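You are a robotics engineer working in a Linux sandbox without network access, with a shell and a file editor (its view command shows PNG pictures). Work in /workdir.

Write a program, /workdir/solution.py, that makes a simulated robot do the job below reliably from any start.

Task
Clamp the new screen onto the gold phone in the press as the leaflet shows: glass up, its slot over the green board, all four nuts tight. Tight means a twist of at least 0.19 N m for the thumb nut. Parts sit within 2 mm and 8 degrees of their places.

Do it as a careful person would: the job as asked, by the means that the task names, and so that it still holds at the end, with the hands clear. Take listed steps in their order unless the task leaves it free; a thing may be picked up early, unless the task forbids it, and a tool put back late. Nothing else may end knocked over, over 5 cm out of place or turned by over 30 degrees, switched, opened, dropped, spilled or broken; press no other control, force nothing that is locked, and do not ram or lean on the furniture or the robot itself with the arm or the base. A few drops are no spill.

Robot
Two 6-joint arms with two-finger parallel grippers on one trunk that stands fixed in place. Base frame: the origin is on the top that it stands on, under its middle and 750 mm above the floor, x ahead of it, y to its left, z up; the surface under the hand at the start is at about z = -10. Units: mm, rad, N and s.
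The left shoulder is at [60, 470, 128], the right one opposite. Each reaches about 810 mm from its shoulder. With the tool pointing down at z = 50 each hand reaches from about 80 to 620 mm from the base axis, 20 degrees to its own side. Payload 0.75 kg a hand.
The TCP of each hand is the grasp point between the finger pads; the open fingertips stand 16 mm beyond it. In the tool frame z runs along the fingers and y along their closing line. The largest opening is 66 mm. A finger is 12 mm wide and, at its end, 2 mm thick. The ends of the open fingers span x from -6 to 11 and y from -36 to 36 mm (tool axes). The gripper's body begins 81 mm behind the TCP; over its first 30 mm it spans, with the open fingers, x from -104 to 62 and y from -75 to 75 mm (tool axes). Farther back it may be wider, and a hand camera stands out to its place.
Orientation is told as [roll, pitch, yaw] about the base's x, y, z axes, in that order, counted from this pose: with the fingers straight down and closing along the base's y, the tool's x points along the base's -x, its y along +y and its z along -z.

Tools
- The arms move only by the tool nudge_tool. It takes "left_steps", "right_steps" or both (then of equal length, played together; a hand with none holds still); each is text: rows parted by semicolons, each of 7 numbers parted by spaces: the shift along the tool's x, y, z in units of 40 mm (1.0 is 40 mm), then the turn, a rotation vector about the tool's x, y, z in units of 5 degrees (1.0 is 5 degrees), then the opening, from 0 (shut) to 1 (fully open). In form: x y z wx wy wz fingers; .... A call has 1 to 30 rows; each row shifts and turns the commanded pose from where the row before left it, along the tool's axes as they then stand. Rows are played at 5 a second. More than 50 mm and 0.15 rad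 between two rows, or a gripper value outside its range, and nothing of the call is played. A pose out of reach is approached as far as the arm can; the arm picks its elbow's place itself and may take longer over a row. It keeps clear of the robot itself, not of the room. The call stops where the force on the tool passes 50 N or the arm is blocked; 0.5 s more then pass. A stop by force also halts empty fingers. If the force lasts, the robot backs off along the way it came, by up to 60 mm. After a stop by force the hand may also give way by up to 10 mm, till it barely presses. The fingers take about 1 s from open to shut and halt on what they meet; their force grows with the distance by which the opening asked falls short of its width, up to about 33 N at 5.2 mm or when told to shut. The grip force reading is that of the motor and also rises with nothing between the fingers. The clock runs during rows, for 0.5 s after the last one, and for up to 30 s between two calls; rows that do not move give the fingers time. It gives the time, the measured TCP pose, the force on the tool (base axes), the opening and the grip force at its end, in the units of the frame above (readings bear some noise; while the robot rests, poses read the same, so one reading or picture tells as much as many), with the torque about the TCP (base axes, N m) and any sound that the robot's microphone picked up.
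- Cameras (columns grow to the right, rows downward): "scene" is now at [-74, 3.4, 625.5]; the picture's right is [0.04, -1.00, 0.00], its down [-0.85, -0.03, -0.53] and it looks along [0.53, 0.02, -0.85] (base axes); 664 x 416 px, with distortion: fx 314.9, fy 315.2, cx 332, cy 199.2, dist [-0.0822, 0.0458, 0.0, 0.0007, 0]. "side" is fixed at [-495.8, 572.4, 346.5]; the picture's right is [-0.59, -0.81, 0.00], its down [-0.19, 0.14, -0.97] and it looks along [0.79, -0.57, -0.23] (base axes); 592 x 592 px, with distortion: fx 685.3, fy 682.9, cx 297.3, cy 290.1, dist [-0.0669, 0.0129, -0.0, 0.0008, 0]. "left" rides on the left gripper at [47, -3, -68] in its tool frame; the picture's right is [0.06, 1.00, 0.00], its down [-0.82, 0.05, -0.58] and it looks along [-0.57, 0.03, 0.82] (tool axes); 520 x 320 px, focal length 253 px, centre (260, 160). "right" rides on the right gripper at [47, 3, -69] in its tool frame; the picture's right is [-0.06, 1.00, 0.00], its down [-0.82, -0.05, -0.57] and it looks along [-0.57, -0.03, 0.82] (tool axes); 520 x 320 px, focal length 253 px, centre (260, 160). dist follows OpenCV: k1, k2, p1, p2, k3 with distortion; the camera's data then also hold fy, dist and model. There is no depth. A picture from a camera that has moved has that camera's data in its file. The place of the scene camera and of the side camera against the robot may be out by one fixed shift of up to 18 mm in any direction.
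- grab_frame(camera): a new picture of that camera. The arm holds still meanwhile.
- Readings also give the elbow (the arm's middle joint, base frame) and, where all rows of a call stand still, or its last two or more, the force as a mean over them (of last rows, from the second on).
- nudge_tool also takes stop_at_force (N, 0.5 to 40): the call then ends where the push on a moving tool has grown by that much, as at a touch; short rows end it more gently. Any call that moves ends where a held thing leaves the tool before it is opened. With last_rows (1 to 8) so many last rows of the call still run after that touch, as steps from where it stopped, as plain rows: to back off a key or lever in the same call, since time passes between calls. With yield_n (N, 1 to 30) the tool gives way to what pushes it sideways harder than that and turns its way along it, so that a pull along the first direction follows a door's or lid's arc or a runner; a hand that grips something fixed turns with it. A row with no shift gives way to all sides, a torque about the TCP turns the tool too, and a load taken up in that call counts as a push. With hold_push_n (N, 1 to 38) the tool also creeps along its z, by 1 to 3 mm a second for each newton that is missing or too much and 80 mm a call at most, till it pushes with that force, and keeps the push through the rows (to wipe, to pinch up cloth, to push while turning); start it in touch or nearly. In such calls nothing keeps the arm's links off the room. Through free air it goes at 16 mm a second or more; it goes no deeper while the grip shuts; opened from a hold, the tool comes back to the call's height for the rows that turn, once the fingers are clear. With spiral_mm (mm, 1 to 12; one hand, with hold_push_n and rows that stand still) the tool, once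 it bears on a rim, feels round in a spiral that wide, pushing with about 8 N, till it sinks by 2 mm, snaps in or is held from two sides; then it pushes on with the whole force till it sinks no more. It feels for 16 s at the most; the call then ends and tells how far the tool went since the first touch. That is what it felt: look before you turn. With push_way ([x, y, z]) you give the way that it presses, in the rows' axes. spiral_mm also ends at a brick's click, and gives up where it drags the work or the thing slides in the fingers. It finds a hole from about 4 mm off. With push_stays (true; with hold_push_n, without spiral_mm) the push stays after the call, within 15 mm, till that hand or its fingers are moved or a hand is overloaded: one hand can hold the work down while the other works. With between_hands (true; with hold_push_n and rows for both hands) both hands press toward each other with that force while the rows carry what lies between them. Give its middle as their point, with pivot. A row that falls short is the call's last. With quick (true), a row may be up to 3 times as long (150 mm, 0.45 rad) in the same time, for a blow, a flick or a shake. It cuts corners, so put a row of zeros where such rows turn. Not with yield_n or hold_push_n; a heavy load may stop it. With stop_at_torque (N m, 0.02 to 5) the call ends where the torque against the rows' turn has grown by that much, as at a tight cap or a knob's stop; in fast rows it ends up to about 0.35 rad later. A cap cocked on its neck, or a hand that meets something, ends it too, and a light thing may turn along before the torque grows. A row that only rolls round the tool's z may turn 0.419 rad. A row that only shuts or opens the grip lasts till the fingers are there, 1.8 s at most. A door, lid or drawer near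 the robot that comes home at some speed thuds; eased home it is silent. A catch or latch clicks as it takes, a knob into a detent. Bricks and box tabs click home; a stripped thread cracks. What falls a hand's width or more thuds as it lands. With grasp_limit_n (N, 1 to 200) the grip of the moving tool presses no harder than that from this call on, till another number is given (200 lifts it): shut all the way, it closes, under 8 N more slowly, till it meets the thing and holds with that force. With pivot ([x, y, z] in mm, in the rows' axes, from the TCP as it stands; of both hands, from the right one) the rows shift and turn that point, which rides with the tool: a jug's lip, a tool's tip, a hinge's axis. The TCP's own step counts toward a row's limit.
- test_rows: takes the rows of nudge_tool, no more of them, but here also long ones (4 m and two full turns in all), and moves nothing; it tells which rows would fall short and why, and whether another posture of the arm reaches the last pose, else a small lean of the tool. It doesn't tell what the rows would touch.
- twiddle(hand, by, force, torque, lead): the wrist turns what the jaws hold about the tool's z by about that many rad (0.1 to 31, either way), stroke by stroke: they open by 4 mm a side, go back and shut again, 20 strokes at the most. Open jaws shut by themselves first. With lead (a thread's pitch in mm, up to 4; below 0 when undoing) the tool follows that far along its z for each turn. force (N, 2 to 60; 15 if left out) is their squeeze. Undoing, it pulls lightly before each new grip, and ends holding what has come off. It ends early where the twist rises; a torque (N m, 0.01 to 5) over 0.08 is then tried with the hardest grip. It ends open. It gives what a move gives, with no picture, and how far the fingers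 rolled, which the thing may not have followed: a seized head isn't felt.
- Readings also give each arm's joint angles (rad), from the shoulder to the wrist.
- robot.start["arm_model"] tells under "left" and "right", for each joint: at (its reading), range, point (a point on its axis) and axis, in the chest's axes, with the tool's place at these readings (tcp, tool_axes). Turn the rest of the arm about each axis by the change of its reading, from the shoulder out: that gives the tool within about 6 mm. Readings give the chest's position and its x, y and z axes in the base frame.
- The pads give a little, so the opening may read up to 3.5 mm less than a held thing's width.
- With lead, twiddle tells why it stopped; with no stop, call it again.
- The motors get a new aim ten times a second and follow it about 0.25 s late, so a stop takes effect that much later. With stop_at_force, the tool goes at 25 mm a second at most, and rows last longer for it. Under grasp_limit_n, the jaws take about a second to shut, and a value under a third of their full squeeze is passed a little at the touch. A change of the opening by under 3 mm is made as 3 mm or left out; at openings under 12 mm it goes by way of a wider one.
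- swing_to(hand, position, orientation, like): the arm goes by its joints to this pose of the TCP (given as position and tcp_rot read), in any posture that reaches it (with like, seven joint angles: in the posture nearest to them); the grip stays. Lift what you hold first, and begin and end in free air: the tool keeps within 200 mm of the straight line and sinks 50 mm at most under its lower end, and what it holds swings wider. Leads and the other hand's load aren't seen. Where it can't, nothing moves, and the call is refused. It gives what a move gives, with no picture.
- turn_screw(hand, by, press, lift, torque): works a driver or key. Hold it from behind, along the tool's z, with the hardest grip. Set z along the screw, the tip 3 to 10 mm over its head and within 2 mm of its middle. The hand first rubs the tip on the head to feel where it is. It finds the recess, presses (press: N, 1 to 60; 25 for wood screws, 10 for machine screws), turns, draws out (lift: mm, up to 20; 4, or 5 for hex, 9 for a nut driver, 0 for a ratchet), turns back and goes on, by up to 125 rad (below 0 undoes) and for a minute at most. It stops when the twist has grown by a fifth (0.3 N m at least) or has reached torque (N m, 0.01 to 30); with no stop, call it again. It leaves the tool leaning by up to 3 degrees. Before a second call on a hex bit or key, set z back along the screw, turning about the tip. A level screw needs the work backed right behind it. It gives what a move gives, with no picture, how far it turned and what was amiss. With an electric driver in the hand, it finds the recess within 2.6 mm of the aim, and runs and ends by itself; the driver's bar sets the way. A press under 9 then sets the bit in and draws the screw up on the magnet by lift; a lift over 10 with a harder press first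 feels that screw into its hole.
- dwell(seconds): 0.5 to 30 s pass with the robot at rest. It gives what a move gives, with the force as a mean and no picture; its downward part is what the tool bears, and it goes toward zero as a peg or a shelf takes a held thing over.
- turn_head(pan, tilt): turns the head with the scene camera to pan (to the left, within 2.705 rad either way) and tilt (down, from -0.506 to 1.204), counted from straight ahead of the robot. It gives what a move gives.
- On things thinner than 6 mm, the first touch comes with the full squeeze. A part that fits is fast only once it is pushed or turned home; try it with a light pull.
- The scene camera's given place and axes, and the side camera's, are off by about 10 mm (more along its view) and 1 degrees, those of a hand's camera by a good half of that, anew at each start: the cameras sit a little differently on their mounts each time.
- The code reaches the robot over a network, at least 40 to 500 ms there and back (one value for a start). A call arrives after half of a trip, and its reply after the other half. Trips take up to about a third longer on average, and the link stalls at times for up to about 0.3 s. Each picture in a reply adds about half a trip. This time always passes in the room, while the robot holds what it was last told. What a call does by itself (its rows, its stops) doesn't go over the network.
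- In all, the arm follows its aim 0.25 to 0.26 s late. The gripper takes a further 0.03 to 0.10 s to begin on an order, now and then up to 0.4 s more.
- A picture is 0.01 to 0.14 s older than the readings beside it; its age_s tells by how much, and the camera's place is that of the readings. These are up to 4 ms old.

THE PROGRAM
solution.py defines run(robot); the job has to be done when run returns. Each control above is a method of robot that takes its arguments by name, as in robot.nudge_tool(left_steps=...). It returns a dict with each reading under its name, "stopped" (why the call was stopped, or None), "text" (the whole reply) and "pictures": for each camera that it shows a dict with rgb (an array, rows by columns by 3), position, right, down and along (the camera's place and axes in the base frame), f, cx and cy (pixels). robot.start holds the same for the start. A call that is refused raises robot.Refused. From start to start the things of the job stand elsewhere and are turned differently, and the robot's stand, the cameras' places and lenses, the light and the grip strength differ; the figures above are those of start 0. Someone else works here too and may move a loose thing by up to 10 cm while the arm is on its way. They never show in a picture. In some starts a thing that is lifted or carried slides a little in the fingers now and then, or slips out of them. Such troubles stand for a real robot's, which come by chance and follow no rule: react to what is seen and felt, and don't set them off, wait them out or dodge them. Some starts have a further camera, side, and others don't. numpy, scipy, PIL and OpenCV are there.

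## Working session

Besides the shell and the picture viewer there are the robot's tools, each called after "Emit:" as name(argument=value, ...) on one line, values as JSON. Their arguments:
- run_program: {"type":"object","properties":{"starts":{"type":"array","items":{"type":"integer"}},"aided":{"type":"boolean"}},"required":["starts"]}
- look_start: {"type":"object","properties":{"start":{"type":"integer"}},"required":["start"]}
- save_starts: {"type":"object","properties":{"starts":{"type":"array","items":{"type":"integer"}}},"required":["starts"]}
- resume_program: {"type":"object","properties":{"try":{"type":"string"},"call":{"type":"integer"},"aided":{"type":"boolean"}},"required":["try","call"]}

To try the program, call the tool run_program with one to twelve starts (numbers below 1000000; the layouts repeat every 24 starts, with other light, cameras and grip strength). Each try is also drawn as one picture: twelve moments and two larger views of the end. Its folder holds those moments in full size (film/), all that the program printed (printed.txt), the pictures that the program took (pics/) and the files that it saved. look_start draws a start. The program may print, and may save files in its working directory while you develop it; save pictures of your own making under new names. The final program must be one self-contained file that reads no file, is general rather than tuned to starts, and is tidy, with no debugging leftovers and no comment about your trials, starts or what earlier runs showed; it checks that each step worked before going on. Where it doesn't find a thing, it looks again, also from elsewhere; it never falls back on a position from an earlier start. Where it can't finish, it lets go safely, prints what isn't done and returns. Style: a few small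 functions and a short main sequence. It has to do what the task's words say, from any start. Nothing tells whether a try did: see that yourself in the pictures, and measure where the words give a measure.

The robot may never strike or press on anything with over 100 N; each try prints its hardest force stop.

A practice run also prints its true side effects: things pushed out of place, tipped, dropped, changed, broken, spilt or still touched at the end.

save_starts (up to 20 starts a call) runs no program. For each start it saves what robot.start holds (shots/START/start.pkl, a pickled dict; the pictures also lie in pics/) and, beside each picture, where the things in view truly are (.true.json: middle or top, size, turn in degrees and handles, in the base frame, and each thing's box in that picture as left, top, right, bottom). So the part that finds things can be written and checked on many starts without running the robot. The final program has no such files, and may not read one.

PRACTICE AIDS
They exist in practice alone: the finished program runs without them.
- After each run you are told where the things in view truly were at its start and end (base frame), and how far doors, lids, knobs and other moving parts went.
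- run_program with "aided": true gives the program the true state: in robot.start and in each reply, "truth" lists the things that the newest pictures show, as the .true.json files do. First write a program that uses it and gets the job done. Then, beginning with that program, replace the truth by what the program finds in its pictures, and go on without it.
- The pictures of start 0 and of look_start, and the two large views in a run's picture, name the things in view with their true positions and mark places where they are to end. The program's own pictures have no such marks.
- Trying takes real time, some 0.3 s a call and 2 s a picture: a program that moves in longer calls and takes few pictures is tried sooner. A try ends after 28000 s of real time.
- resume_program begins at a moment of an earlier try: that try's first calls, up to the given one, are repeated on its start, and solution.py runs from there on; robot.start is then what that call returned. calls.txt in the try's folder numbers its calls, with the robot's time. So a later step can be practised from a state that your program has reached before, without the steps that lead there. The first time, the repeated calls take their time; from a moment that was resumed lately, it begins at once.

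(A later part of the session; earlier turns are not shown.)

```bash
cd /workdir && cat src/e_plan.py src/f_act.py
```

```text
# ---------------------------------------------------------------- choosing how to move a part

WIDTHS = {"peg": 11.6, "washer": 20, "nut": 26, **{kind: size[1] for kind, size in SLABS.items()}}
PITCHES = [0, -0.15, -0.3, 0.3, -0.45, 0.45, -0.6, 0.6, -0.72, 0.72]
OVER_PEGS, OVER_STUDS = 45, 82
MARGIN = 9
Move = namedtuple("Move", "cost arm thing style pick goals")


def hand_cloud(opening):
    fingers = [finger_corners(opening, side, up) for side in (1, -1) for up in range(0, 66, 8)]
    middles = [(corners[:2] + corners[:1:-1]) / 2 for corners in fingers]
    return np.vstack([GRIPPER, *fingers, *middles])


def width_of(thing, grip):
    """A thing's width between the fingers, which may hold a toppled peg by its ends."""
    return thing.scale * (ROUNDS["peg"][-1][0] if abs(grip[1, 2]) > 0.7 else WIDTHS[thing.part])


def opening_for(thing, grip=pose()):
    return min(width_of(thing, grip) + 12, FULL_OPENING)


def variants(part, frame):
    """The poses in which a part looks as it does in this one."""
    count = 24 if part in ROUNDS else 1 if part == "screen" else 2
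    return [frame @ level((0, 0, 0), 2 * pi * index / count) for index in range(count)]


def handholds(kind):
    """The places in a thing's frame at which the fingers may take it, each with its cost."""
    if kind == "toppled peg":
        return [(level((4, 0, 0)), 0)] + [(level((-2, y, -2), pi / 2), 1 + abs(y) / 2) for y in (0, 2.5, -2.5)]
    return [(level((x, 0, 0)), abs(x) / 5) for x in ((0, 18, -18, 35, -35, 49, -49) if kind in SLABS else (0,))]


def grasps(bench, thing, pitch, handhold):
    """The hand's poses at which it takes a thing with its fingers so pitched; a peg is held above the stack."""
    peg = 17 if bench.missing("phone") else 23.5 if bench.missing("screen") else 25
    heights = {"peg": peg * thing.scale, "toppled peg": 3 - 4 * abs(pitch), "phone": 1.5, "screen": -0.5,
               "pad": 2.3, "plate": 3, "bar": 3.5, "washer": -1}
    middle = thing.frame @ handhold
    lowest = middle[2, 3] - abs(middle[2, 1]) * WIDTHS[thing.part] / 2
    height = max(heights.get(thing.kind, 0) + 6 * abs(np.sin(pitch)), bench.table - lowest - 0.5 + 10 * abs(pitch))
    tilt = pose((0, 0, height), (0, pitch, 0)) @ pose((2.5 + 3 * np.tan(pitch) * (thing.kind != "peg"), 0, 0))
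    return [frame @ tilt for frame in variants("peg" if thing.kind in ROUNDS else "slab", middle)]


def ranked(bench, arm, hands, opening, solids, height):
    """Yields the cost and pose of those hand poses that are clear and in reach, the easiest first."""
    cloud, costed = hand_cloud(opening), []
    for hand in hands:
        over = raised(hand, max(bench.table + height - hand[2, 3], 10))
        span = max(norm(arm.outward(hand)), norm(arm.outward(over)))
        if span < SPAN:
            points = apply(hand, cloud)
            room = np.r_[gaps(points, solids), points[:len(GRIPPER), 2].min() - bench.table]
            roll = wrapped(bearing(np.cross(hand[:3, 1], (0, 0, 1))) - bearing(arm.outward(hand)))
            cost = 8 * np.exp(-room / 3).sum() + 0.25 * abs(roll) + max(0, span - 555) / 20
            cost += 3 * np.arccos(np.clip(hand[2, 2], -1, 1)) + 1.5 * (gaps(arm.sight_line(hand), solids).min() < 5)
            cost += 2 * np.random.random() * (bench.setbacks > 1)  # what keeps failing is tried another way
            costed += [(cost, hand, over)] * int(room.min() > 0.5)
    for margin, (cost, hand, over) in product((MARGIN, 0), sorted(costed, key=lambda entry: entry[0])):
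        near = gaps(apply(hand, cloud), bench.own_body()).min() < 50 or arm.outward(hand)[0] < 70
        if (margin or near) and arm.reaches(hand) and arm.reaches(over):
            if not near or arm.allowed(over, hand, margin):
                yield cost + 4 * (not margin), hand


def ways_to_put(bench, arm, thing, grip, goals):
    hands, solids = [goal @ inv(grip) for goal in goals], bench.solids(without=thing)
    return ranked(bench, arm, hands, opening_for(thing, grip), solids, OVER_STUDS)


def best_move(bench, things, goals):
    """The easiest way to take one of these things to one of these poses with a single grasp."""
    best = Move(np.inf, *[None] * 5)
    for (handhold, extra), pitch, arm, thing in product(handholds(things[0].kind), PITCHES, bench.arms, things):
        if 3 * abs(pitch) + extra < best.cost:
            hands, solids = grasps(bench, thing, pitch, handhold), bench.solids(without=thing)
            picks = ranked(bench, arm, hands, opening_for(thing, inv(hands[0]) @ thing.upright()), solids, OVER_PEGS)
            for cost, pick in islice(picks, 1 if thing.kind in ROUNDS else 2):
                cost += extra + 0.3 * (arm is not bench.active) + 4 * (1 - thing.quality)
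                grip = inv(pick) @ thing.upright()
                cost += 4 * max(0, -grip[0, 2]) * (thing.part == "peg")  # leaning to the camera, it hides its pin
                if cost < best.cost:
                    cost += next(ways_to_put(bench, arm, thing, grip, goals), [np.inf])[0]
                if cost < best.cost:
                    best = Move(cost, arm, thing, (pitch, handhold), pick, goals)
    return best


def free_spots(bench, kind):
    """Yields a part at empty places of the table, first those near the press and far from the mast."""
    solids = bench.solids() + [cradle.solid() for cradle in bench.cradle]
    places = sorted(block(range(130, 480, 35), range(-350, 280, 35), bench.table),
                    key=lambda place: norm(place - bench.press.frame[:3, 3]) + 3 * max(0, 235 - place[0]))
    for place, yaw in product(places, [0] if kind in ROUNDS else np.arange(8) * pi / 4):
        spot = Thing(kind, bench.scale, level(place, yaw))
        if gaps(np.vstack([spot.points(), (spot.points() + place) / 2]), solids).min() > 28:
            yield spot


def next_move(bench, things, goals):
    """A move to the goal, or else to a place on the table from which the goal is easier to reach."""
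    ready, part = [thing for thing in things if not bench.astray(thing)], things[0].part
    if not ready:
        goals = [goal for spot in islice(free_spots(bench, part), 0, 24, 3) for goal in variants(part, spot.frame)]
    things = ready or things
    best = best_move(bench, things, goals)
    relay = best.cost > 12 and best_move(bench, things, [thing.upright() for thing in things]).arm
    for spot in islice(free_spots(bench, things[0].kind), 40 if relay else 0):
        onward = best_move(bench, [spot], goals).cost
        if onward < (12 if ready else 8.5):
            move = best_move(bench, things, variants(spot.part, spot.upright()))
            if move.cost + onward + 2 < best.cost:
                return move
    if best.arm is None:
        bench.doubt(things[-1])
        bench.snags = []
        raise Trouble("no grasp takes a %s to its place" % part)
    return best


# ---------------------------------------------------------------- handling parts

CARRY = 110
DRIFT = 0.6  # a hand that is pushed down strays away from its shoulder
HOVER = 7
PARALLAX = 0.9  # a slab between the fingers shows only its far end, and seems this much farther off
SQUEEZE = {"screen": 12, "pad": 10, "phone": 20}


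def above(bench, arm, frame):
    """The nearest pose over this one at which the hand and its load clear the low things."""
    cloud = GRIPPER if bench.load is None else np.vstack([GRIPPER, bench.load.points()])
    lowest = min(frame[2, 3], apply(frame, cloud)[:, 2].min())
    return arm.within_reach(raised(frame, max(0, bench.table + CARRY - lowest)))


def carry(bench, arm, target):
    """Takes the hand to a place above a pose, over the low things and round the tall ones."""
    bench.use(arm)
    cloud = np.vstack([hand_cloud(arm.width)] + ([bench.load.points()] if bench.load else []))
    ends = [above(bench, arm, frame) for frame in (arm.hand, target)]
    round_about = [arm.within_reach(level((260, end[1, 3], end[2, 3]), bearing(end[:, 0]))) for end in ends]

    def room(way):
        path, solids = [arm.posture(way[0])], bench.fixtures()
        with suppress(Trouble):
            for frame in way[1:]:
                path += arm.route(path[-1], frame, 35)
            return min(gaps(apply(arm.forward(joints + arm.offsets)[0], cloud), solids).min() for joints in path)
        return -np.inf

    arm.move(*max([ends, [ends[0], *round_about, ends[1]]], key=lambda way: min(room(way), 12) - len(way)))


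def aim(arm, point, place, tolerance):
    """Brings a point of the hand's frame over a place.

    The arm never comes to rest twice at quite the same spot, so each further miss counts for less.
    """
    count = 1
    for _ in range(5):
        miss = (place - apply(arm.hand, point))[:2]
        if norm(miss) < tolerance * count:
            break
        if norm(miss) > 4:
            arm.move(pose((*miss, 0)) @ arm.hand)
        else:
            arm.trim(point, miss / count)
            count += 1


class Load:
    """A part in a hand."""

    def __init__(self, bench, arm, thing, grip):
        self.bench, self.arm, self.thing, self.part, self.grip = bench, arm, thing, thing.part, grip
        self.slide = spread(2, 0.3, {"pad": 0.1, "washer": 0.3}.get(self.part, 1), 0.005, 0.02, 0.005)
        self.doubt = self.slide / (4 if self.part == "peg" else (1, 1, 1, 1, 9, 1) if self.part in STACK else 1)

    @property
    def frame(self):
        return self.arm.hand @ self.grip

    def points(self):
        return apply(self.grip, body(self.part) * self.thing.scale)

    def fit(self, view, doubt, slop, swivel=0.0):
        """Fits the part's outline near its last place; the rubber pad is narrower in the grip."""
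        hand, kind = self.arm.hand, self.part
        guess = hand @ pose(turn=(0, swivel, 0)) @ self.grip
        return max((view.fit(scaled(kind, self.thing.scale * np.array([1, width, 1])), guess, doubt, slop, hand)
                    for width in ((0.97, 0.985, 0.955, 1) if kind == "pad" else (1,))), key=lambda fit: fit[1])

    def follow(self, view):
        """Follows the part where it has slid or swivelled in the fingers."""
        fits = [self.fit(view, self.doubt, 2 * self.doubt[0, 0] ** 0.5)]
        if fits[0][1] < 0.85:
            fits += [self.fit(view, self.slide, 4), self.fit(view, 9 * self.slide, 12)]
        if fits[0][1] < 0.5 and self.part == "peg":
            fits += [self.fit(view, spread(2, 0.3, 2, 0.005, 0.15, 0.005), 3, swivel)
                     for swivel in (0.3, -0.3, 0.6, -0.6, 0.9, -0.9)]
        frame, share, doubt = max(fits, key=lambda fit: fit[1] + 0.15 * (fit is fits[0]))
        if share > (0.85 if self.part == "peg" and frame is not fits[0][0] else 0.6):
            self.grip, self.doubt = inv(self.arm.hand) @ frame, doubt + self.slide / 25

    def look(self):
        """Checks on the part, unless a stud hides it; gives the view past it."""
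        view = self.arm.look()
        if not holds(self.arm, self.thing, self.grip):
            raise Trouble("the %s is not in the hand" % self.part)
        if self.bench.room(self.arm.sight_line(self.arm.hand)) > 4:
            self.follow(view)
        return view.without([apply(self.arm.hand, self.points())])


def holds(arm, thing, grip=pose()):
    return abs(arm.width + 1.5 - width_of(thing, grip)) < 4


def seize(bench, arm, thing, target):
    """Lowers the hand to the pose that target gives and shuts it on a thing; tells whether that was there."""
    arm.grip(opening_for(thing, inv(target()) @ thing.upright()))
    top = thing.top()
    arm.move(above(bench, arm, target()), at_height(target(), max(bench.table + OVER_PEGS, top + 31)))
    arm.move(at_height(target(), top + 6))
    if not thing.refind(arm.look()) or (thing.kind == "peg" and abs(thing.top() - top) > 11):
        return False
    aim(arm, PADS, apply(target(), PADS), 0.7 if thing.part in STACK else 1.5)
    flat = thing.kind == "screen" and thing.points()[:, 2].min() < bench.table + 6.5
    lower(arm, at_height(arm.hand, target()[2, 3] + (-0.5 if flat else 1.5)))
    if arm.hand[2, 3] > target()[2, 3] + (3.5 if thing.kind == "screen" else 2.5) or not thing.refit(arm.look(), 3):
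        bench.doubted.append(thing)
        bench.snags += [post(raised(arm.hand, -5), PADS[0], side * arm.width / 2, 2, 8) for side in (1, -1)]
        raise Trouble("the fingers do not get round the %s" % thing.part)
    aim(arm, PADS, apply(target(), PADS), 1.5)
    grip = inv(target()) @ thing.upright()
    grip[[0, 2], 3] = (inv(arm.hand) @ thing.upright())[[0, 2], 3]
    arm.grip(0, grasp_limit_n=SQUEEZE.get(thing.part, 200))
    if arm.width > width_of(thing, grip) + 1:  # fingertips that bear on the table can stall
        arm.ease()
        arm.grip(0)
    bench.load = Load(bench, arm, thing, grip)
    return True


def pick(bench, move):
    """Takes a thing up, if it still lies as the move has it; tells whether it did."""
    arm, thing, axis = move.arm, move.thing, move.thing.upright()[:3, 2]

    def target():
        return min(grasps(bench, thing, *move.style), key=lambda hand: norm((hand - move.pick)[:3, :3]))

    arm.opening = FULL_OPENING
    behind = above(bench, arm, move.pick @ pose((-35 * (thing.part in SLABS), 0, 0)))
    carry(bench, arm, behind if bench.room(apply(behind, hand_cloud(FULL_OPENING))) > 12 else move.pick)
    bench.update(arm.look())
    shift, turn = norm(twist(inv(move.pick) @ target()).reshape(2, 3), axis=1)
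    if thing not in bench.seen:
        bench.doubt(thing)
    if thing not in bench.loose() or shift > 10 or turn > 0.3 or axis @ thing.upright()[:3, 2] < 0:
        return False
    if not seize(bench, arm, thing, target) or arm.width < 3:
        bench.doubt(thing)
        bench.load = None
        arm.grip(opening_for(thing))
        arm.move(raised(arm.hand, 40))
        return False
    bench.take(thing)
    arm.move(raised(arm.hand, 25))
    bench.load.look()
    return True


def lower(arm, goal):
    """Lowers the hand to a pose with a gentle push; tells whether it got down that far."""
    for beyond in (2.5, 4.5, 6.5):
        if arm.hand[2, 3] > goal[2, 3]:
            arm.push(raised(goal, -beyond))
        if arm.support > 8 or arm.stopped:
            break
    return arm.hand[2, 3] <= goal[2, 3]


def rest(arm):
    """Leaves a part that has been set down under a light push; let go from a hard one, it jolts the press."""
    arm.push(raised(arm.hand, -1.5))


def centre(bench, seat):
    """Sets the slab in the hand down anew till it lies in the middle of the room that the pegs leave it."""
    arm, part = bench.load.arm, bench.load.part
    for tolerance in (0.9, 1, 1.1, 1.2, 1.3, 1.5):
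        arm.grip(0, grasp_limit_n=3)
        view, hand = arm.look(), arm.hand
        bench.see_press(view.without([apply(hand, bench.load.points())]))
        miss = bench.miss(view, part, seat) + PARALLAX * hand[:3, 0]
        if not tolerance < norm(miss[:2]) < 5:
            break
        arm.grip(0, grasp_limit_n=SQUEEZE.get(part, 200))
        arm.move(raised(hand, 5))
        aim(arm, PADS, apply(hand, PADS) + 0.7 * miss, 0.4)
        lower(arm, at_height(arm.hand, hand[2, 3] + 1.5))
        rest(arm)


def release(bench):
    """Lets a part settle in a slack grip before the fingers open."""
    load, bench.load = bench.load, None
    load.arm.grip(0, grasp_limit_n=3)
    load.arm.grip(opening_for(load.thing, load.grip))
    load.arm.move(raised(load.arm.hand, max(bench.table + OVER_STUDS + 4 - load.arm.hand[2, 3], 35)))
    load.arm.grip(FULL_OPENING)


def release_centred(bench, seat):
    """Lets go of a slab in the middle of its seat, and takes it again if it shifts as the fingers leave it."""
    arm, thing, grip = bench.load.arm, bench.load.thing, bench.load.grip
    for tolerance in (1.5, 1.6, 1.8, np.inf):
        centre(bench, seat)
        release(bench)
        view = bench.view_of(arm, apply(bench.press.frame, seat[:3, 3]), 125)
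        bench.see_press(view)
        miss = bench.miss(view, thing.part, seat)
        if not tolerance < norm(miss[:2]) < 5:
            break
        thing.frame = pose(-miss) @ bench.press.frame @ seat
        thing.doubt = spread(0.3, 1.5, 0.3, 0.003, 0.003, 0.02)
        if not seize(bench, arm, thing, lambda: thing.frame @ inv(grip)):
            break


def let_go_on(bench, seat):
    """Leaves the part in the hand on the seat to which it has been lowered.

    The fingertips reach below the thin screen, and jolt the pegs out if they open while they bear
    on the phone. So the screen is let go between the pegs, a little above its seat.
    """
    load, arm, place = bench.load, bench.load.arm, apply(bench.press.frame, seat[:3, 3])
    if load.part == "screen":
        aim(arm, load.grip[:3, 3], place, 0.9)
        for _ in range(3):
            arm.grip(0)
            if apply(arm.hand, hand_cloud(arm.width))[:, 2].min() > place[2] + HOVER / 2:
                break
            arm.move(raised(arm.hand, 2.5))
        return release(bench)
    if load.part in STACK:
        lower(arm, raised(arm.hand, place[2] + 3 - load.frame[2, 3]))
    rest(arm)
    return release_centred(bench, seat) if load.part in ("pad", "plate") else release(bench)


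def confirm(bench, part, seat):
    """Makes sure that a part lies on its seat, with further looks from above if need be."""
    arm, place = bench.active, apply(bench.press.frame, seat[:3, 3])
    bench.fitted.append((part, seat))
    for swing in (None, 0, 0.9, -0.9):
        view = arm.look() if swing is None else bench.view_of(arm, place, 125, swing)
        bench.see_press(view)
        if bench.seated(view, part, seat):
            return
    bench.fitted.pop()
    raise Trouble("the %s does not lie on its seat" % part)


def approach(bench, target, height):
    """Brings the load to this height over its seat; tells whether the press was seen on the way."""
    load, arm = bench.load, bench.load.arm
    carry(bench, arm, target())
    bench.press.forget()
    seen = bench.see_press(load.look())
    if seen or load.part != "peg":
        arm.move(raised(target(), max(height + 14, bench.table + OVER_STUDS - 5 - target()[2, 3])))
        arm.move(raised(target(), height))
        seen = bench.see_press(load.look()) or seen
    return seen


def fit_in(bench, seats):
    """Puts the part in the hand onto one of these seats, which are given in the press's frame."""
    load, arm, part = bench.load, bench.load.arm, bench.load.part
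    planned = next(ways_to_put(bench, arm, load.thing, load.grip, bench.press.frame @ seats), None)
    if planned is None:
        raise Trouble("the %s lies too far off in the hand" % part)
    seat = min(seats, key=lambda seat: norm(bench.press.frame @ seat @ inv(load.grip) - planned[1]))

    def target():
        return bench.press.frame @ seat @ inv(load.grip)

    depth = (DECK if part == "peg" else DECK + 27 if part in STACK else STUD_TOP) * bench.scale - seat[2, 3]
    if not approach(bench, target, depth + 4):
        bench.find_press()
        if not approach(bench, target, depth + 4) and part == "peg":
            raise Trouble("the press is not where it was")
    wide = (1.007, 1.015, 1) if part == "peg" and not bench.missing("phone") else 1  # clear of the phone's edge
    for search in (0, 0, 1.2, -1.2, 2.2, -2.2):
        short = apply(level((0, 0, 0), bearing(arm.outward(target()))), (-DRIFT, 0, 0))
        place = apply(bench.press.frame, seat[:3, 3] * wide) + short + search * arm.hand[:3, 0]
        aim(arm, load.grip[:3, 3], place, 0.35 if part == "peg" else 0.5)
        last = -0.7 if part in ROUNDS else HOVER + load.grip[2, 3] if part == "screen" else 2
        aimed = arm.hand
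        for height in np.linspace(depth - 1.2, last, int(depth // 15) + 2):
            if not lower(arm, at_height(arm.hand if part == "peg" else aimed, target()[2, 3] + height)):
                break
        if part in ("peg", "nut"):
            load.look()
        off = inv(bench.press.frame @ seat) @ load.frame
        if off[2, 2] < 0.97:
            raise Trouble("the %s has turned in the fingers" % part)
        enough = 2 + abs(search) / 3 if part == "nut" else max(3.5, depth - 9, last + 1)
        if off[2, 3] < enough and norm(off[:2, 3]) < 4:
            let_go_on(bench, seat)
            return confirm(bench, part, seat)
        arm.move(raised(arm.hand, 12))
        arm.move(raised(target(), depth + 4))
        bench.see_press(load.look())
    raise Trouble("the %s does not go in" % part)


def set_down(bench, goals):
    """Puts the part in the hand on the table at one of these poses, if it can."""
    load, arm = bench.load, bench.load.arm
    for _, planned in ways_to_put(bench, arm, load.thing, load.grip, goals):
        goal = planned @ load.grip
        carry(bench, arm, planned)
        arm.move(raised(planned, 30))
        load.follow(arm.look())
        arm.move(raised(goal @ inv(load.grip), 10))
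        lower(arm, at_height(arm.hand, (goal @ inv(load.grip))[2, 3] + 1.5))
        release(bench)
        bench.update(bench.view_of(arm, goal[:3, 3], 140))
        return True
    return False
```

```bash
cd /workdir && grep -v "^      " runs/070_start139/trace.txt | cut -c1-200 | sed -n 1,80p
```

```text
step 0 peg call 54 t 81
survey 89 s 0.931 [246.1   2.9  -9.1] [ 717. -610.] 1.1  21
   90 peg [423. 180.] q0.96 left 0 [0. 0. 0.] cost 1.0 
step 1 peg call 120 t 199
   121 peg [373. 179.] q0.96 left 0 [0. 0. 0.] cost 1.2 
step 2 peg call 151 t 242
   152 peg [142. 179.] q0.94 left 0 [0. 0. 0.] cost 1.4 
step 3 peg call 189 t 293
   189 peg [331. 183.] q0.98 left -0.15 [0. 0. 0.] cost 1.9 
step 4 peg call 220 t 336
   221 peg [372. 379.] q0.89 left 0 [0. 0. 0.] cost 2.7 
step 5 peg call 253 t 384
   253 peg [423.  57.] q0.89 left 0 [0. 0. 0.] cost 3.8 
step 6 phone call 286 t 434
   396 phone [  44. -121.] q0.86 right 0.3 [0. 0. 0.] cost 3.2 RELAY [ 305. -175.]
   425 phone [ 306. -175.] q0.89 right 0 [0. 0. 0.] cost 7.0 
   !! stopped 438  row 15 (right hand): the held thing left the tool; the commanded pose is now th
EJECT 438 6 -> 1  push<new<move<carry [(76, 41, 19, 91), (-60, 28, 19, 90), (20, 173, 6, 90)]
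   TROUBLE 438 move
Setback: the right arm was stopped: stopped in row 15 (right hand): the held thing left the tool; the commanded pose is now the measured one.
  STOCK 447 6 -> 1
step 1 peg call 447 t 579
   447 toppled peg [284. -76.] q0.67 right 0 [4. 0. 0.] cost 8.6 RELAY [340.  -16.4]
   472 toppled peg [342. -34.] q0.69 right 0.72 [4. 0. 0.] cost 6.4 RELAY [340.  35.]
   481 toppled peg [280.  63.] q0.77 left 0 [4. 0. 0.] cost 10.9 RELAY [361.8  21.8]
   507 toppled peg [421.  28.] q0.70 right 0.6 [4. 0. 0.] cost 8.5 RELAY [340. -35.]
   534 peg [376. -72.] q0.98 right 0 [0. 0. 0.] cost 1.1 
step 2 peg call 563 t 851
   563 toppled peg [418. -23.] q0.68 right -0.3 [-2.  0. -2.] cost 4.3 RELAY [340.  -16.4]
   587 toppled peg [382.  25.] q0.64 left -0.72 [4. 0. 0.] cost 10.4 RELAY [ 340. -105.]
   616 peg [309. 207.] q0.97 left 0 [0. 0. 0.] cost 0.9 
step 3 peg call 645 t 1002
   TROUBLE 645 next_move
Setback: no grasp takes a peg to its place.
step 3 peg call 649 t 1010
   649 toppled peg [338. -35.] q0.62 right 0.6 [4. 0. 0.] cost 8.3 RELAY [340.  35.]
survey 688 s 0.931 [246.9   3.2  -8.9] [ 717. -610.] 1.1 peg0.77 top0.60 top0.30 18
   689 peg [338. -45.] q0.77 right 0 [0. 0. 0.] cost 3.6 
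   769 toppled peg [245. 417.] q0.30 left 0.6 [4. 0. 0.] cost 8.2 RELAY [375.  35.]
   TROUBLE 772 next_move
Setback: no grasp takes a peg to its place.
step 3 peg call 776 t 1157
   TROUBLE 776 next_move
Setback: no grasp takes a peg to its place.
step 3 peg call 780 t 1167
survey 820 s 0.931 [246.5   3.4  -8.8] [ 717. -610.] 1.1 bar0.67 top0.60 top0.43 top0.18 18
   938 toppled peg [338. -36.] q0.60 right 0.72 [4. 0. 0.] cost 7.8 RELAY [375.  35.]
   965 peg [443.  72.] q0.94 left -0.15 [0. 0. 0.] cost 3.4 
step 4 peg call 993 t 1394
   1109 toppled peg [222. 416.] q0.18 left 0.6 [4. 0. 0.] cost 8.4 RELAY [340.   0.]
   TROUBLE 1111 next_move
end: fitted 4 call 1111 t 1433 cpu 296 
```

```bash
cd /workdir && ./tt 070_start139 472 481 | cut -c1-170; echo ....; ./tt 070_start139 649 660 | cut -c1-170; echo ...; ./tt 070_start139 688 770 | cut -c1-170 | head -40; ls runs/070_start139; cat runs/070_start139/*.txt | grep -i "peg" | tail -12 | cut -c1-250
```

```text
 472 toppled peg [342. -34.] q0.69 right 0.72 [4. 0. 0.] cost 6.4 RELAY [340. 35.]
 474 move z110.0 [-2.1 -1. 2.2 0.3 0.3 0.3] F [ 8.2 8.1 -0.8]
 476 grip 24.1 0.1
 477 move z45.0 [ 1.4 0.6 0.3 -0.1 -0.4 0. ] F [1.3 1.3 4.3]
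 478 move z17.1 [-0.1 -0.8 1.7 -0.1 -0.1 -0.2] F [0.2 1.9 4. ]
 479 refit toppled peg 0.00 [ 0. 0. 0. -0. -0. 0.] z-0.3
 479 refit toppled peg 0.00 [0. 0. 0. 0. 0. 0.] z-0.3
 480 grip 24.1 0.0
 481 move z58.8 [-0.2 -0.2 -2.3 0.2 0.1 0.5] F [-1.6 0.8 -6.1]
 481 toppled peg [280. 63.] q0.77 left 0 [4. 0. 0.] cost 10.9 RELAY [361.8 21.8]
....
 649 refit press 0.97 [ 0. -0. -0. 0. -0. -0.] z0.2
 649 refit peg 0.94 [-0.5 0.5 -0.1 -0.1 -0. -0.4] z4.7
 649 refit peg 0.98 [ 0.2 0.2 -0. -0. -0. -0. ] z4.8
step 3 peg call 649 t 1010
 649 toppled peg [338. -35.] q0.62 right 0.6 [4. 0. 0.] cost 8.3 RELAY [340. 35.]
 650 move z190.0 [-1.8 1.3 -0.8 -1.5 0.3 -0.1] F [ 6.6 -2.8 3. ]
 651 move z110.0 [ 1.6 -3.9 -6.7 -0.9 0.3 0.1] F [-6.5 -7. 0.3]
 653 grip 66.1 0.1
 655 move z210.0 [-1.3 2.1 -1.2 1. 0.4 -0.2] F [-7.9 0.2 -3.5]
 657 move z210.0 [-1. -1.1 0.1 0.2 -0.9 -0.1] F [5.5 1.1 2.4]
 659 move z210.0 [ 0.8 -0.4 -4.2 -0.9 0.1 0.2] F [-8.6 -5.7 -4. ]
...
 689 peg [338. -45.] q0.77 right 0 [0. 0. 0.] cost 3.6 
 690 move z190.0 [-5. -1.1 3. -0.8 -0.3 0.2] F [ 5.5 -2.8 2. ]
 691 move z110.0 [ 0.4 -2.7 -5.8 -0.8 0.1 -0. ] F [ -7.1 -12.2 -2.5]
 769 toppled peg [245. 417.] q0.30 left 0.6 [4. 0. 0.] cost 8.2 RELAY [375. 35.]
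 770 move z190.0 [-1. 0.9 -0.7 0.8 -0.2 0.2] F [5. 3.1 2.6]
calls.txt
film
film.png
log.pkl
pics
printed.txt
solution.py
trace.txt
      780 refit peg 0.00 [0. 0. 0. 0. 0. 0.] z4.8
step 3 peg call 780 t 1167
   938 toppled peg [338. -36.] q0.60 right 0.72 [4. 0. 0.] cost 7.8 RELAY [375.  35.]
      946 refit toppled peg 0.80 [-0.5  0.1 -0.1 -0.1 -0.   0.1] z-1.2
      950 refit toppled peg 0.90 [-0.3  0.3 -0.3 -0.4 -0.   0. ] z-1.5
   965 peg [443.  72.] q0.94 left -0.15 [0. 0. 0.] cost 3.4 
      972 refit peg 0.98 [ 0.2  0.6  1.5 -0.1  0.   0.1] z0.3
      974 refit peg 0.96 [ 0.4  0.1  0.8 -0.1 -0.1  0.5] z1.1
      993 refit peg 1.00 [-0.3 -0.3 -0.1 -0.1 -0.  -0.2] z5.1
      993 CONFIRM peg [-0.3  0.2 -0.1]
step 4 peg call 993 t 1394
   1109 toppled peg [222. 416.] q0.18 left 0.6 [4. 0. 0.] cost 8.4 RELAY [340.   0.]
```

```bash
cd /workdir && rm -f v/a.png; python vm.py 3 1 070_start139:447,475,479,649,652,692,941,946,950; sed -n 1,80p src/b_find.py
```

```text
# ---------------------------------------------------------------- finding things

def scaled(kind, scale):
    return lambda eye: outline(kind, eye / scale) * np.r_[np.ones(3) * scale, np.ones(7)]


def seeds(view, kind, floor, step):
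    """Places whose colour in the view suits this kind of thing; floor gives their heights."""
    x, y = np.mgrid[-60:660:step, -680:680:step]
    places = np.stack(np.broadcast_arrays(x, y, floor(x, y)), -1)
    spots = view.pixels(places + (0, 0, 20 if kind == "peg" else 8))
    seen = (view.read(view.free, spots) > 0.99) & (norm(places - view.eye, axis=-1) < 1.6 * view.eye[2])
    if not seen.any():
        return places[seen]
    red, green, blue, shine = np.moveaxis(view.read(view.log, spots), -1, 0)
    warmth, wood = red - blue, np.median((red - blue)[seen])
    suits = {"peg": warmth > wood + 0.35, "washer": warmth > wood + 0.1, "pad": warmth < -0.35,
             "toppled peg": (warmth > wood - 0.1) & (shine > 4.95), "bar": red - green > 0.55, "leaflet": x > 350,
             "tray": (warmth > 0.2) & (red > np.median(red[seen]))}.get(kind, abs(warmth) < 0.3)
    size = {"press": 80, "bar": 10, "peg": 6, "toppled peg": 8, "washer": 18, "nut": 20}.get(kind, 40)
    share = cv2.blur(np.float32(suits & seen), (size // step, size // step))
    return places[share > (0.35 if size < 30 else 0.6)]


def trial_poses(view, kind, places, step):
    """The eye, places and yaws with which to match a kind of thing to a view."""
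    if kind in ROUNDS:
        return np.array([200, 0, 330]), places, bearing((view.eye - places).T)
    turns = {"leaflet": np.arange(-0.6, 0.6, 0.04), "toppled peg": np.arange(0, 2 * pi, 0.2)}.get(
        kind, np.arange(0, 2 * pi if kind in ("phone", "screen") else pi, step / 60))
    return np.array([0, 0, 2000]), np.repeat(places, len(turns), axis=0), np.tile(turns, len(places))


def likely_poses(view, kind, scale, floor, step, count):
    """Level poses at which the view may show a kind of thing, best first."""
    trials = trial_poses(view, kind, seeds(view, kind, floor, step), step)
    return distinct(view.match(scaled(kind, scale), *trials, 0.8 * step), count)


def leaning_poses(view, kind, scale, place):
    """Poses at which the view may show a slab that leans on something near this place."""
    places = seeds(view, kind, lambda x, y: place[2], 7)
    trials, matches = trial_poses(view, kind, places[norm(places - place, axis=1) < 90], 7), []
    for turn in block(np.linspace(-0.5, 0.5, 5), np.linspace(-0.44, 0.56, 5), 0):
        best = view.match(tilted(scaled(kind, scale), pose(turn=turn)), *trials, 5)[:1]
        matches += [(frame @ pose(turn=turn), score) for frame, score in best]
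    return [frame for frame, score in sorted(matches, key=lambda match: -match[1])[:6] if score > 0.25]


def distinct(matches, count):
    """The poses of the best matches that lie apart from each other."""
    found = []
    for frame, score in matches:
        if score > 0.25 and len(found) < count and all(apart(frame, other) > 12 for other in found):
            found.append(frame)
    return found


def contrast(view, shape, frame):
    view = copy(view)
    view.camera = inv(frame) @ view.camera
    return view.match(shape, view.eye, np.zeros((1, 3)), np.zeros(1), 2)[0][1]


def sight_press(view, table):
    """The press in a view whose camera's pose and the kit's scale are only roughly known."""
    fits = []
    for scale in (0.8, 0.88, 0.96, 1.05, 1.15):
        shape = scaled("press", scale)
        for guess in likely_poses(view, "press", scale, lambda x, y: table, 10, 2):
            frame, share, _ = view.fit(shape, guess, spread(15, 15, 20, 0.06, 0.06, 0.1), 12)
            if share > 0.6 and contrast(view, shape, frame) > 0.25:
                fits.append((share, frame, scale))
    if not fits:
        raise Trouble("the press is not in view")
    return max(fits, key=lambda fit: fit[0])[1:]
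```

View /workdir/v/a.png

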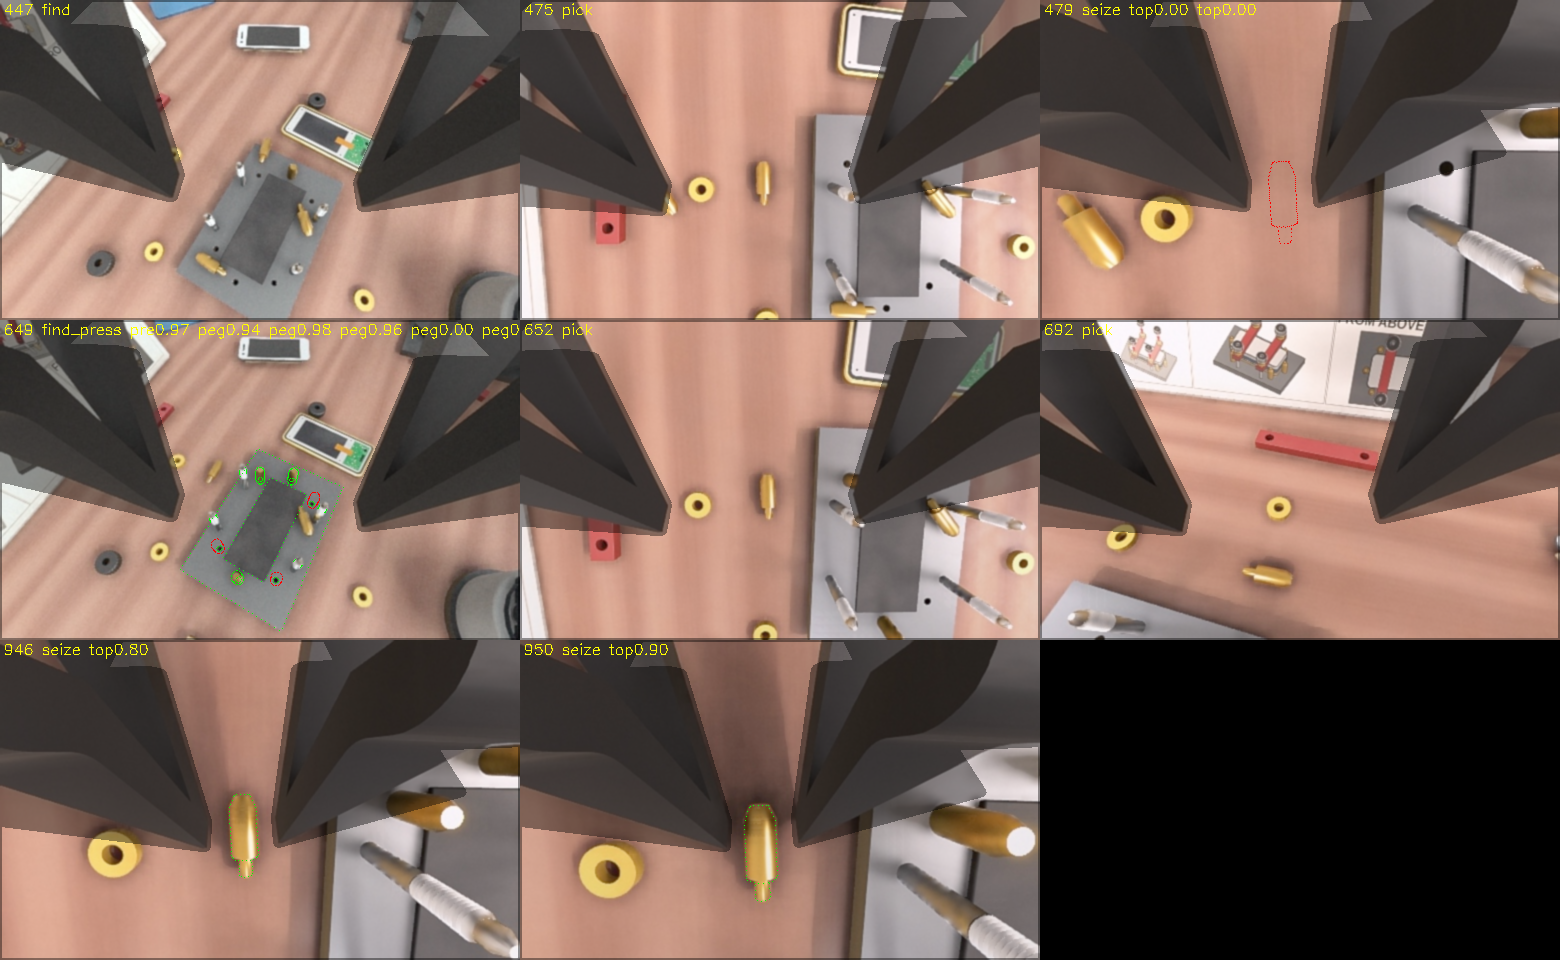

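```bash
cd /workdir && rm -rf src_071 && cp -r src src_071 && ./dev "stop=99,limit=7300"
```

```text
2019 solution.py
```

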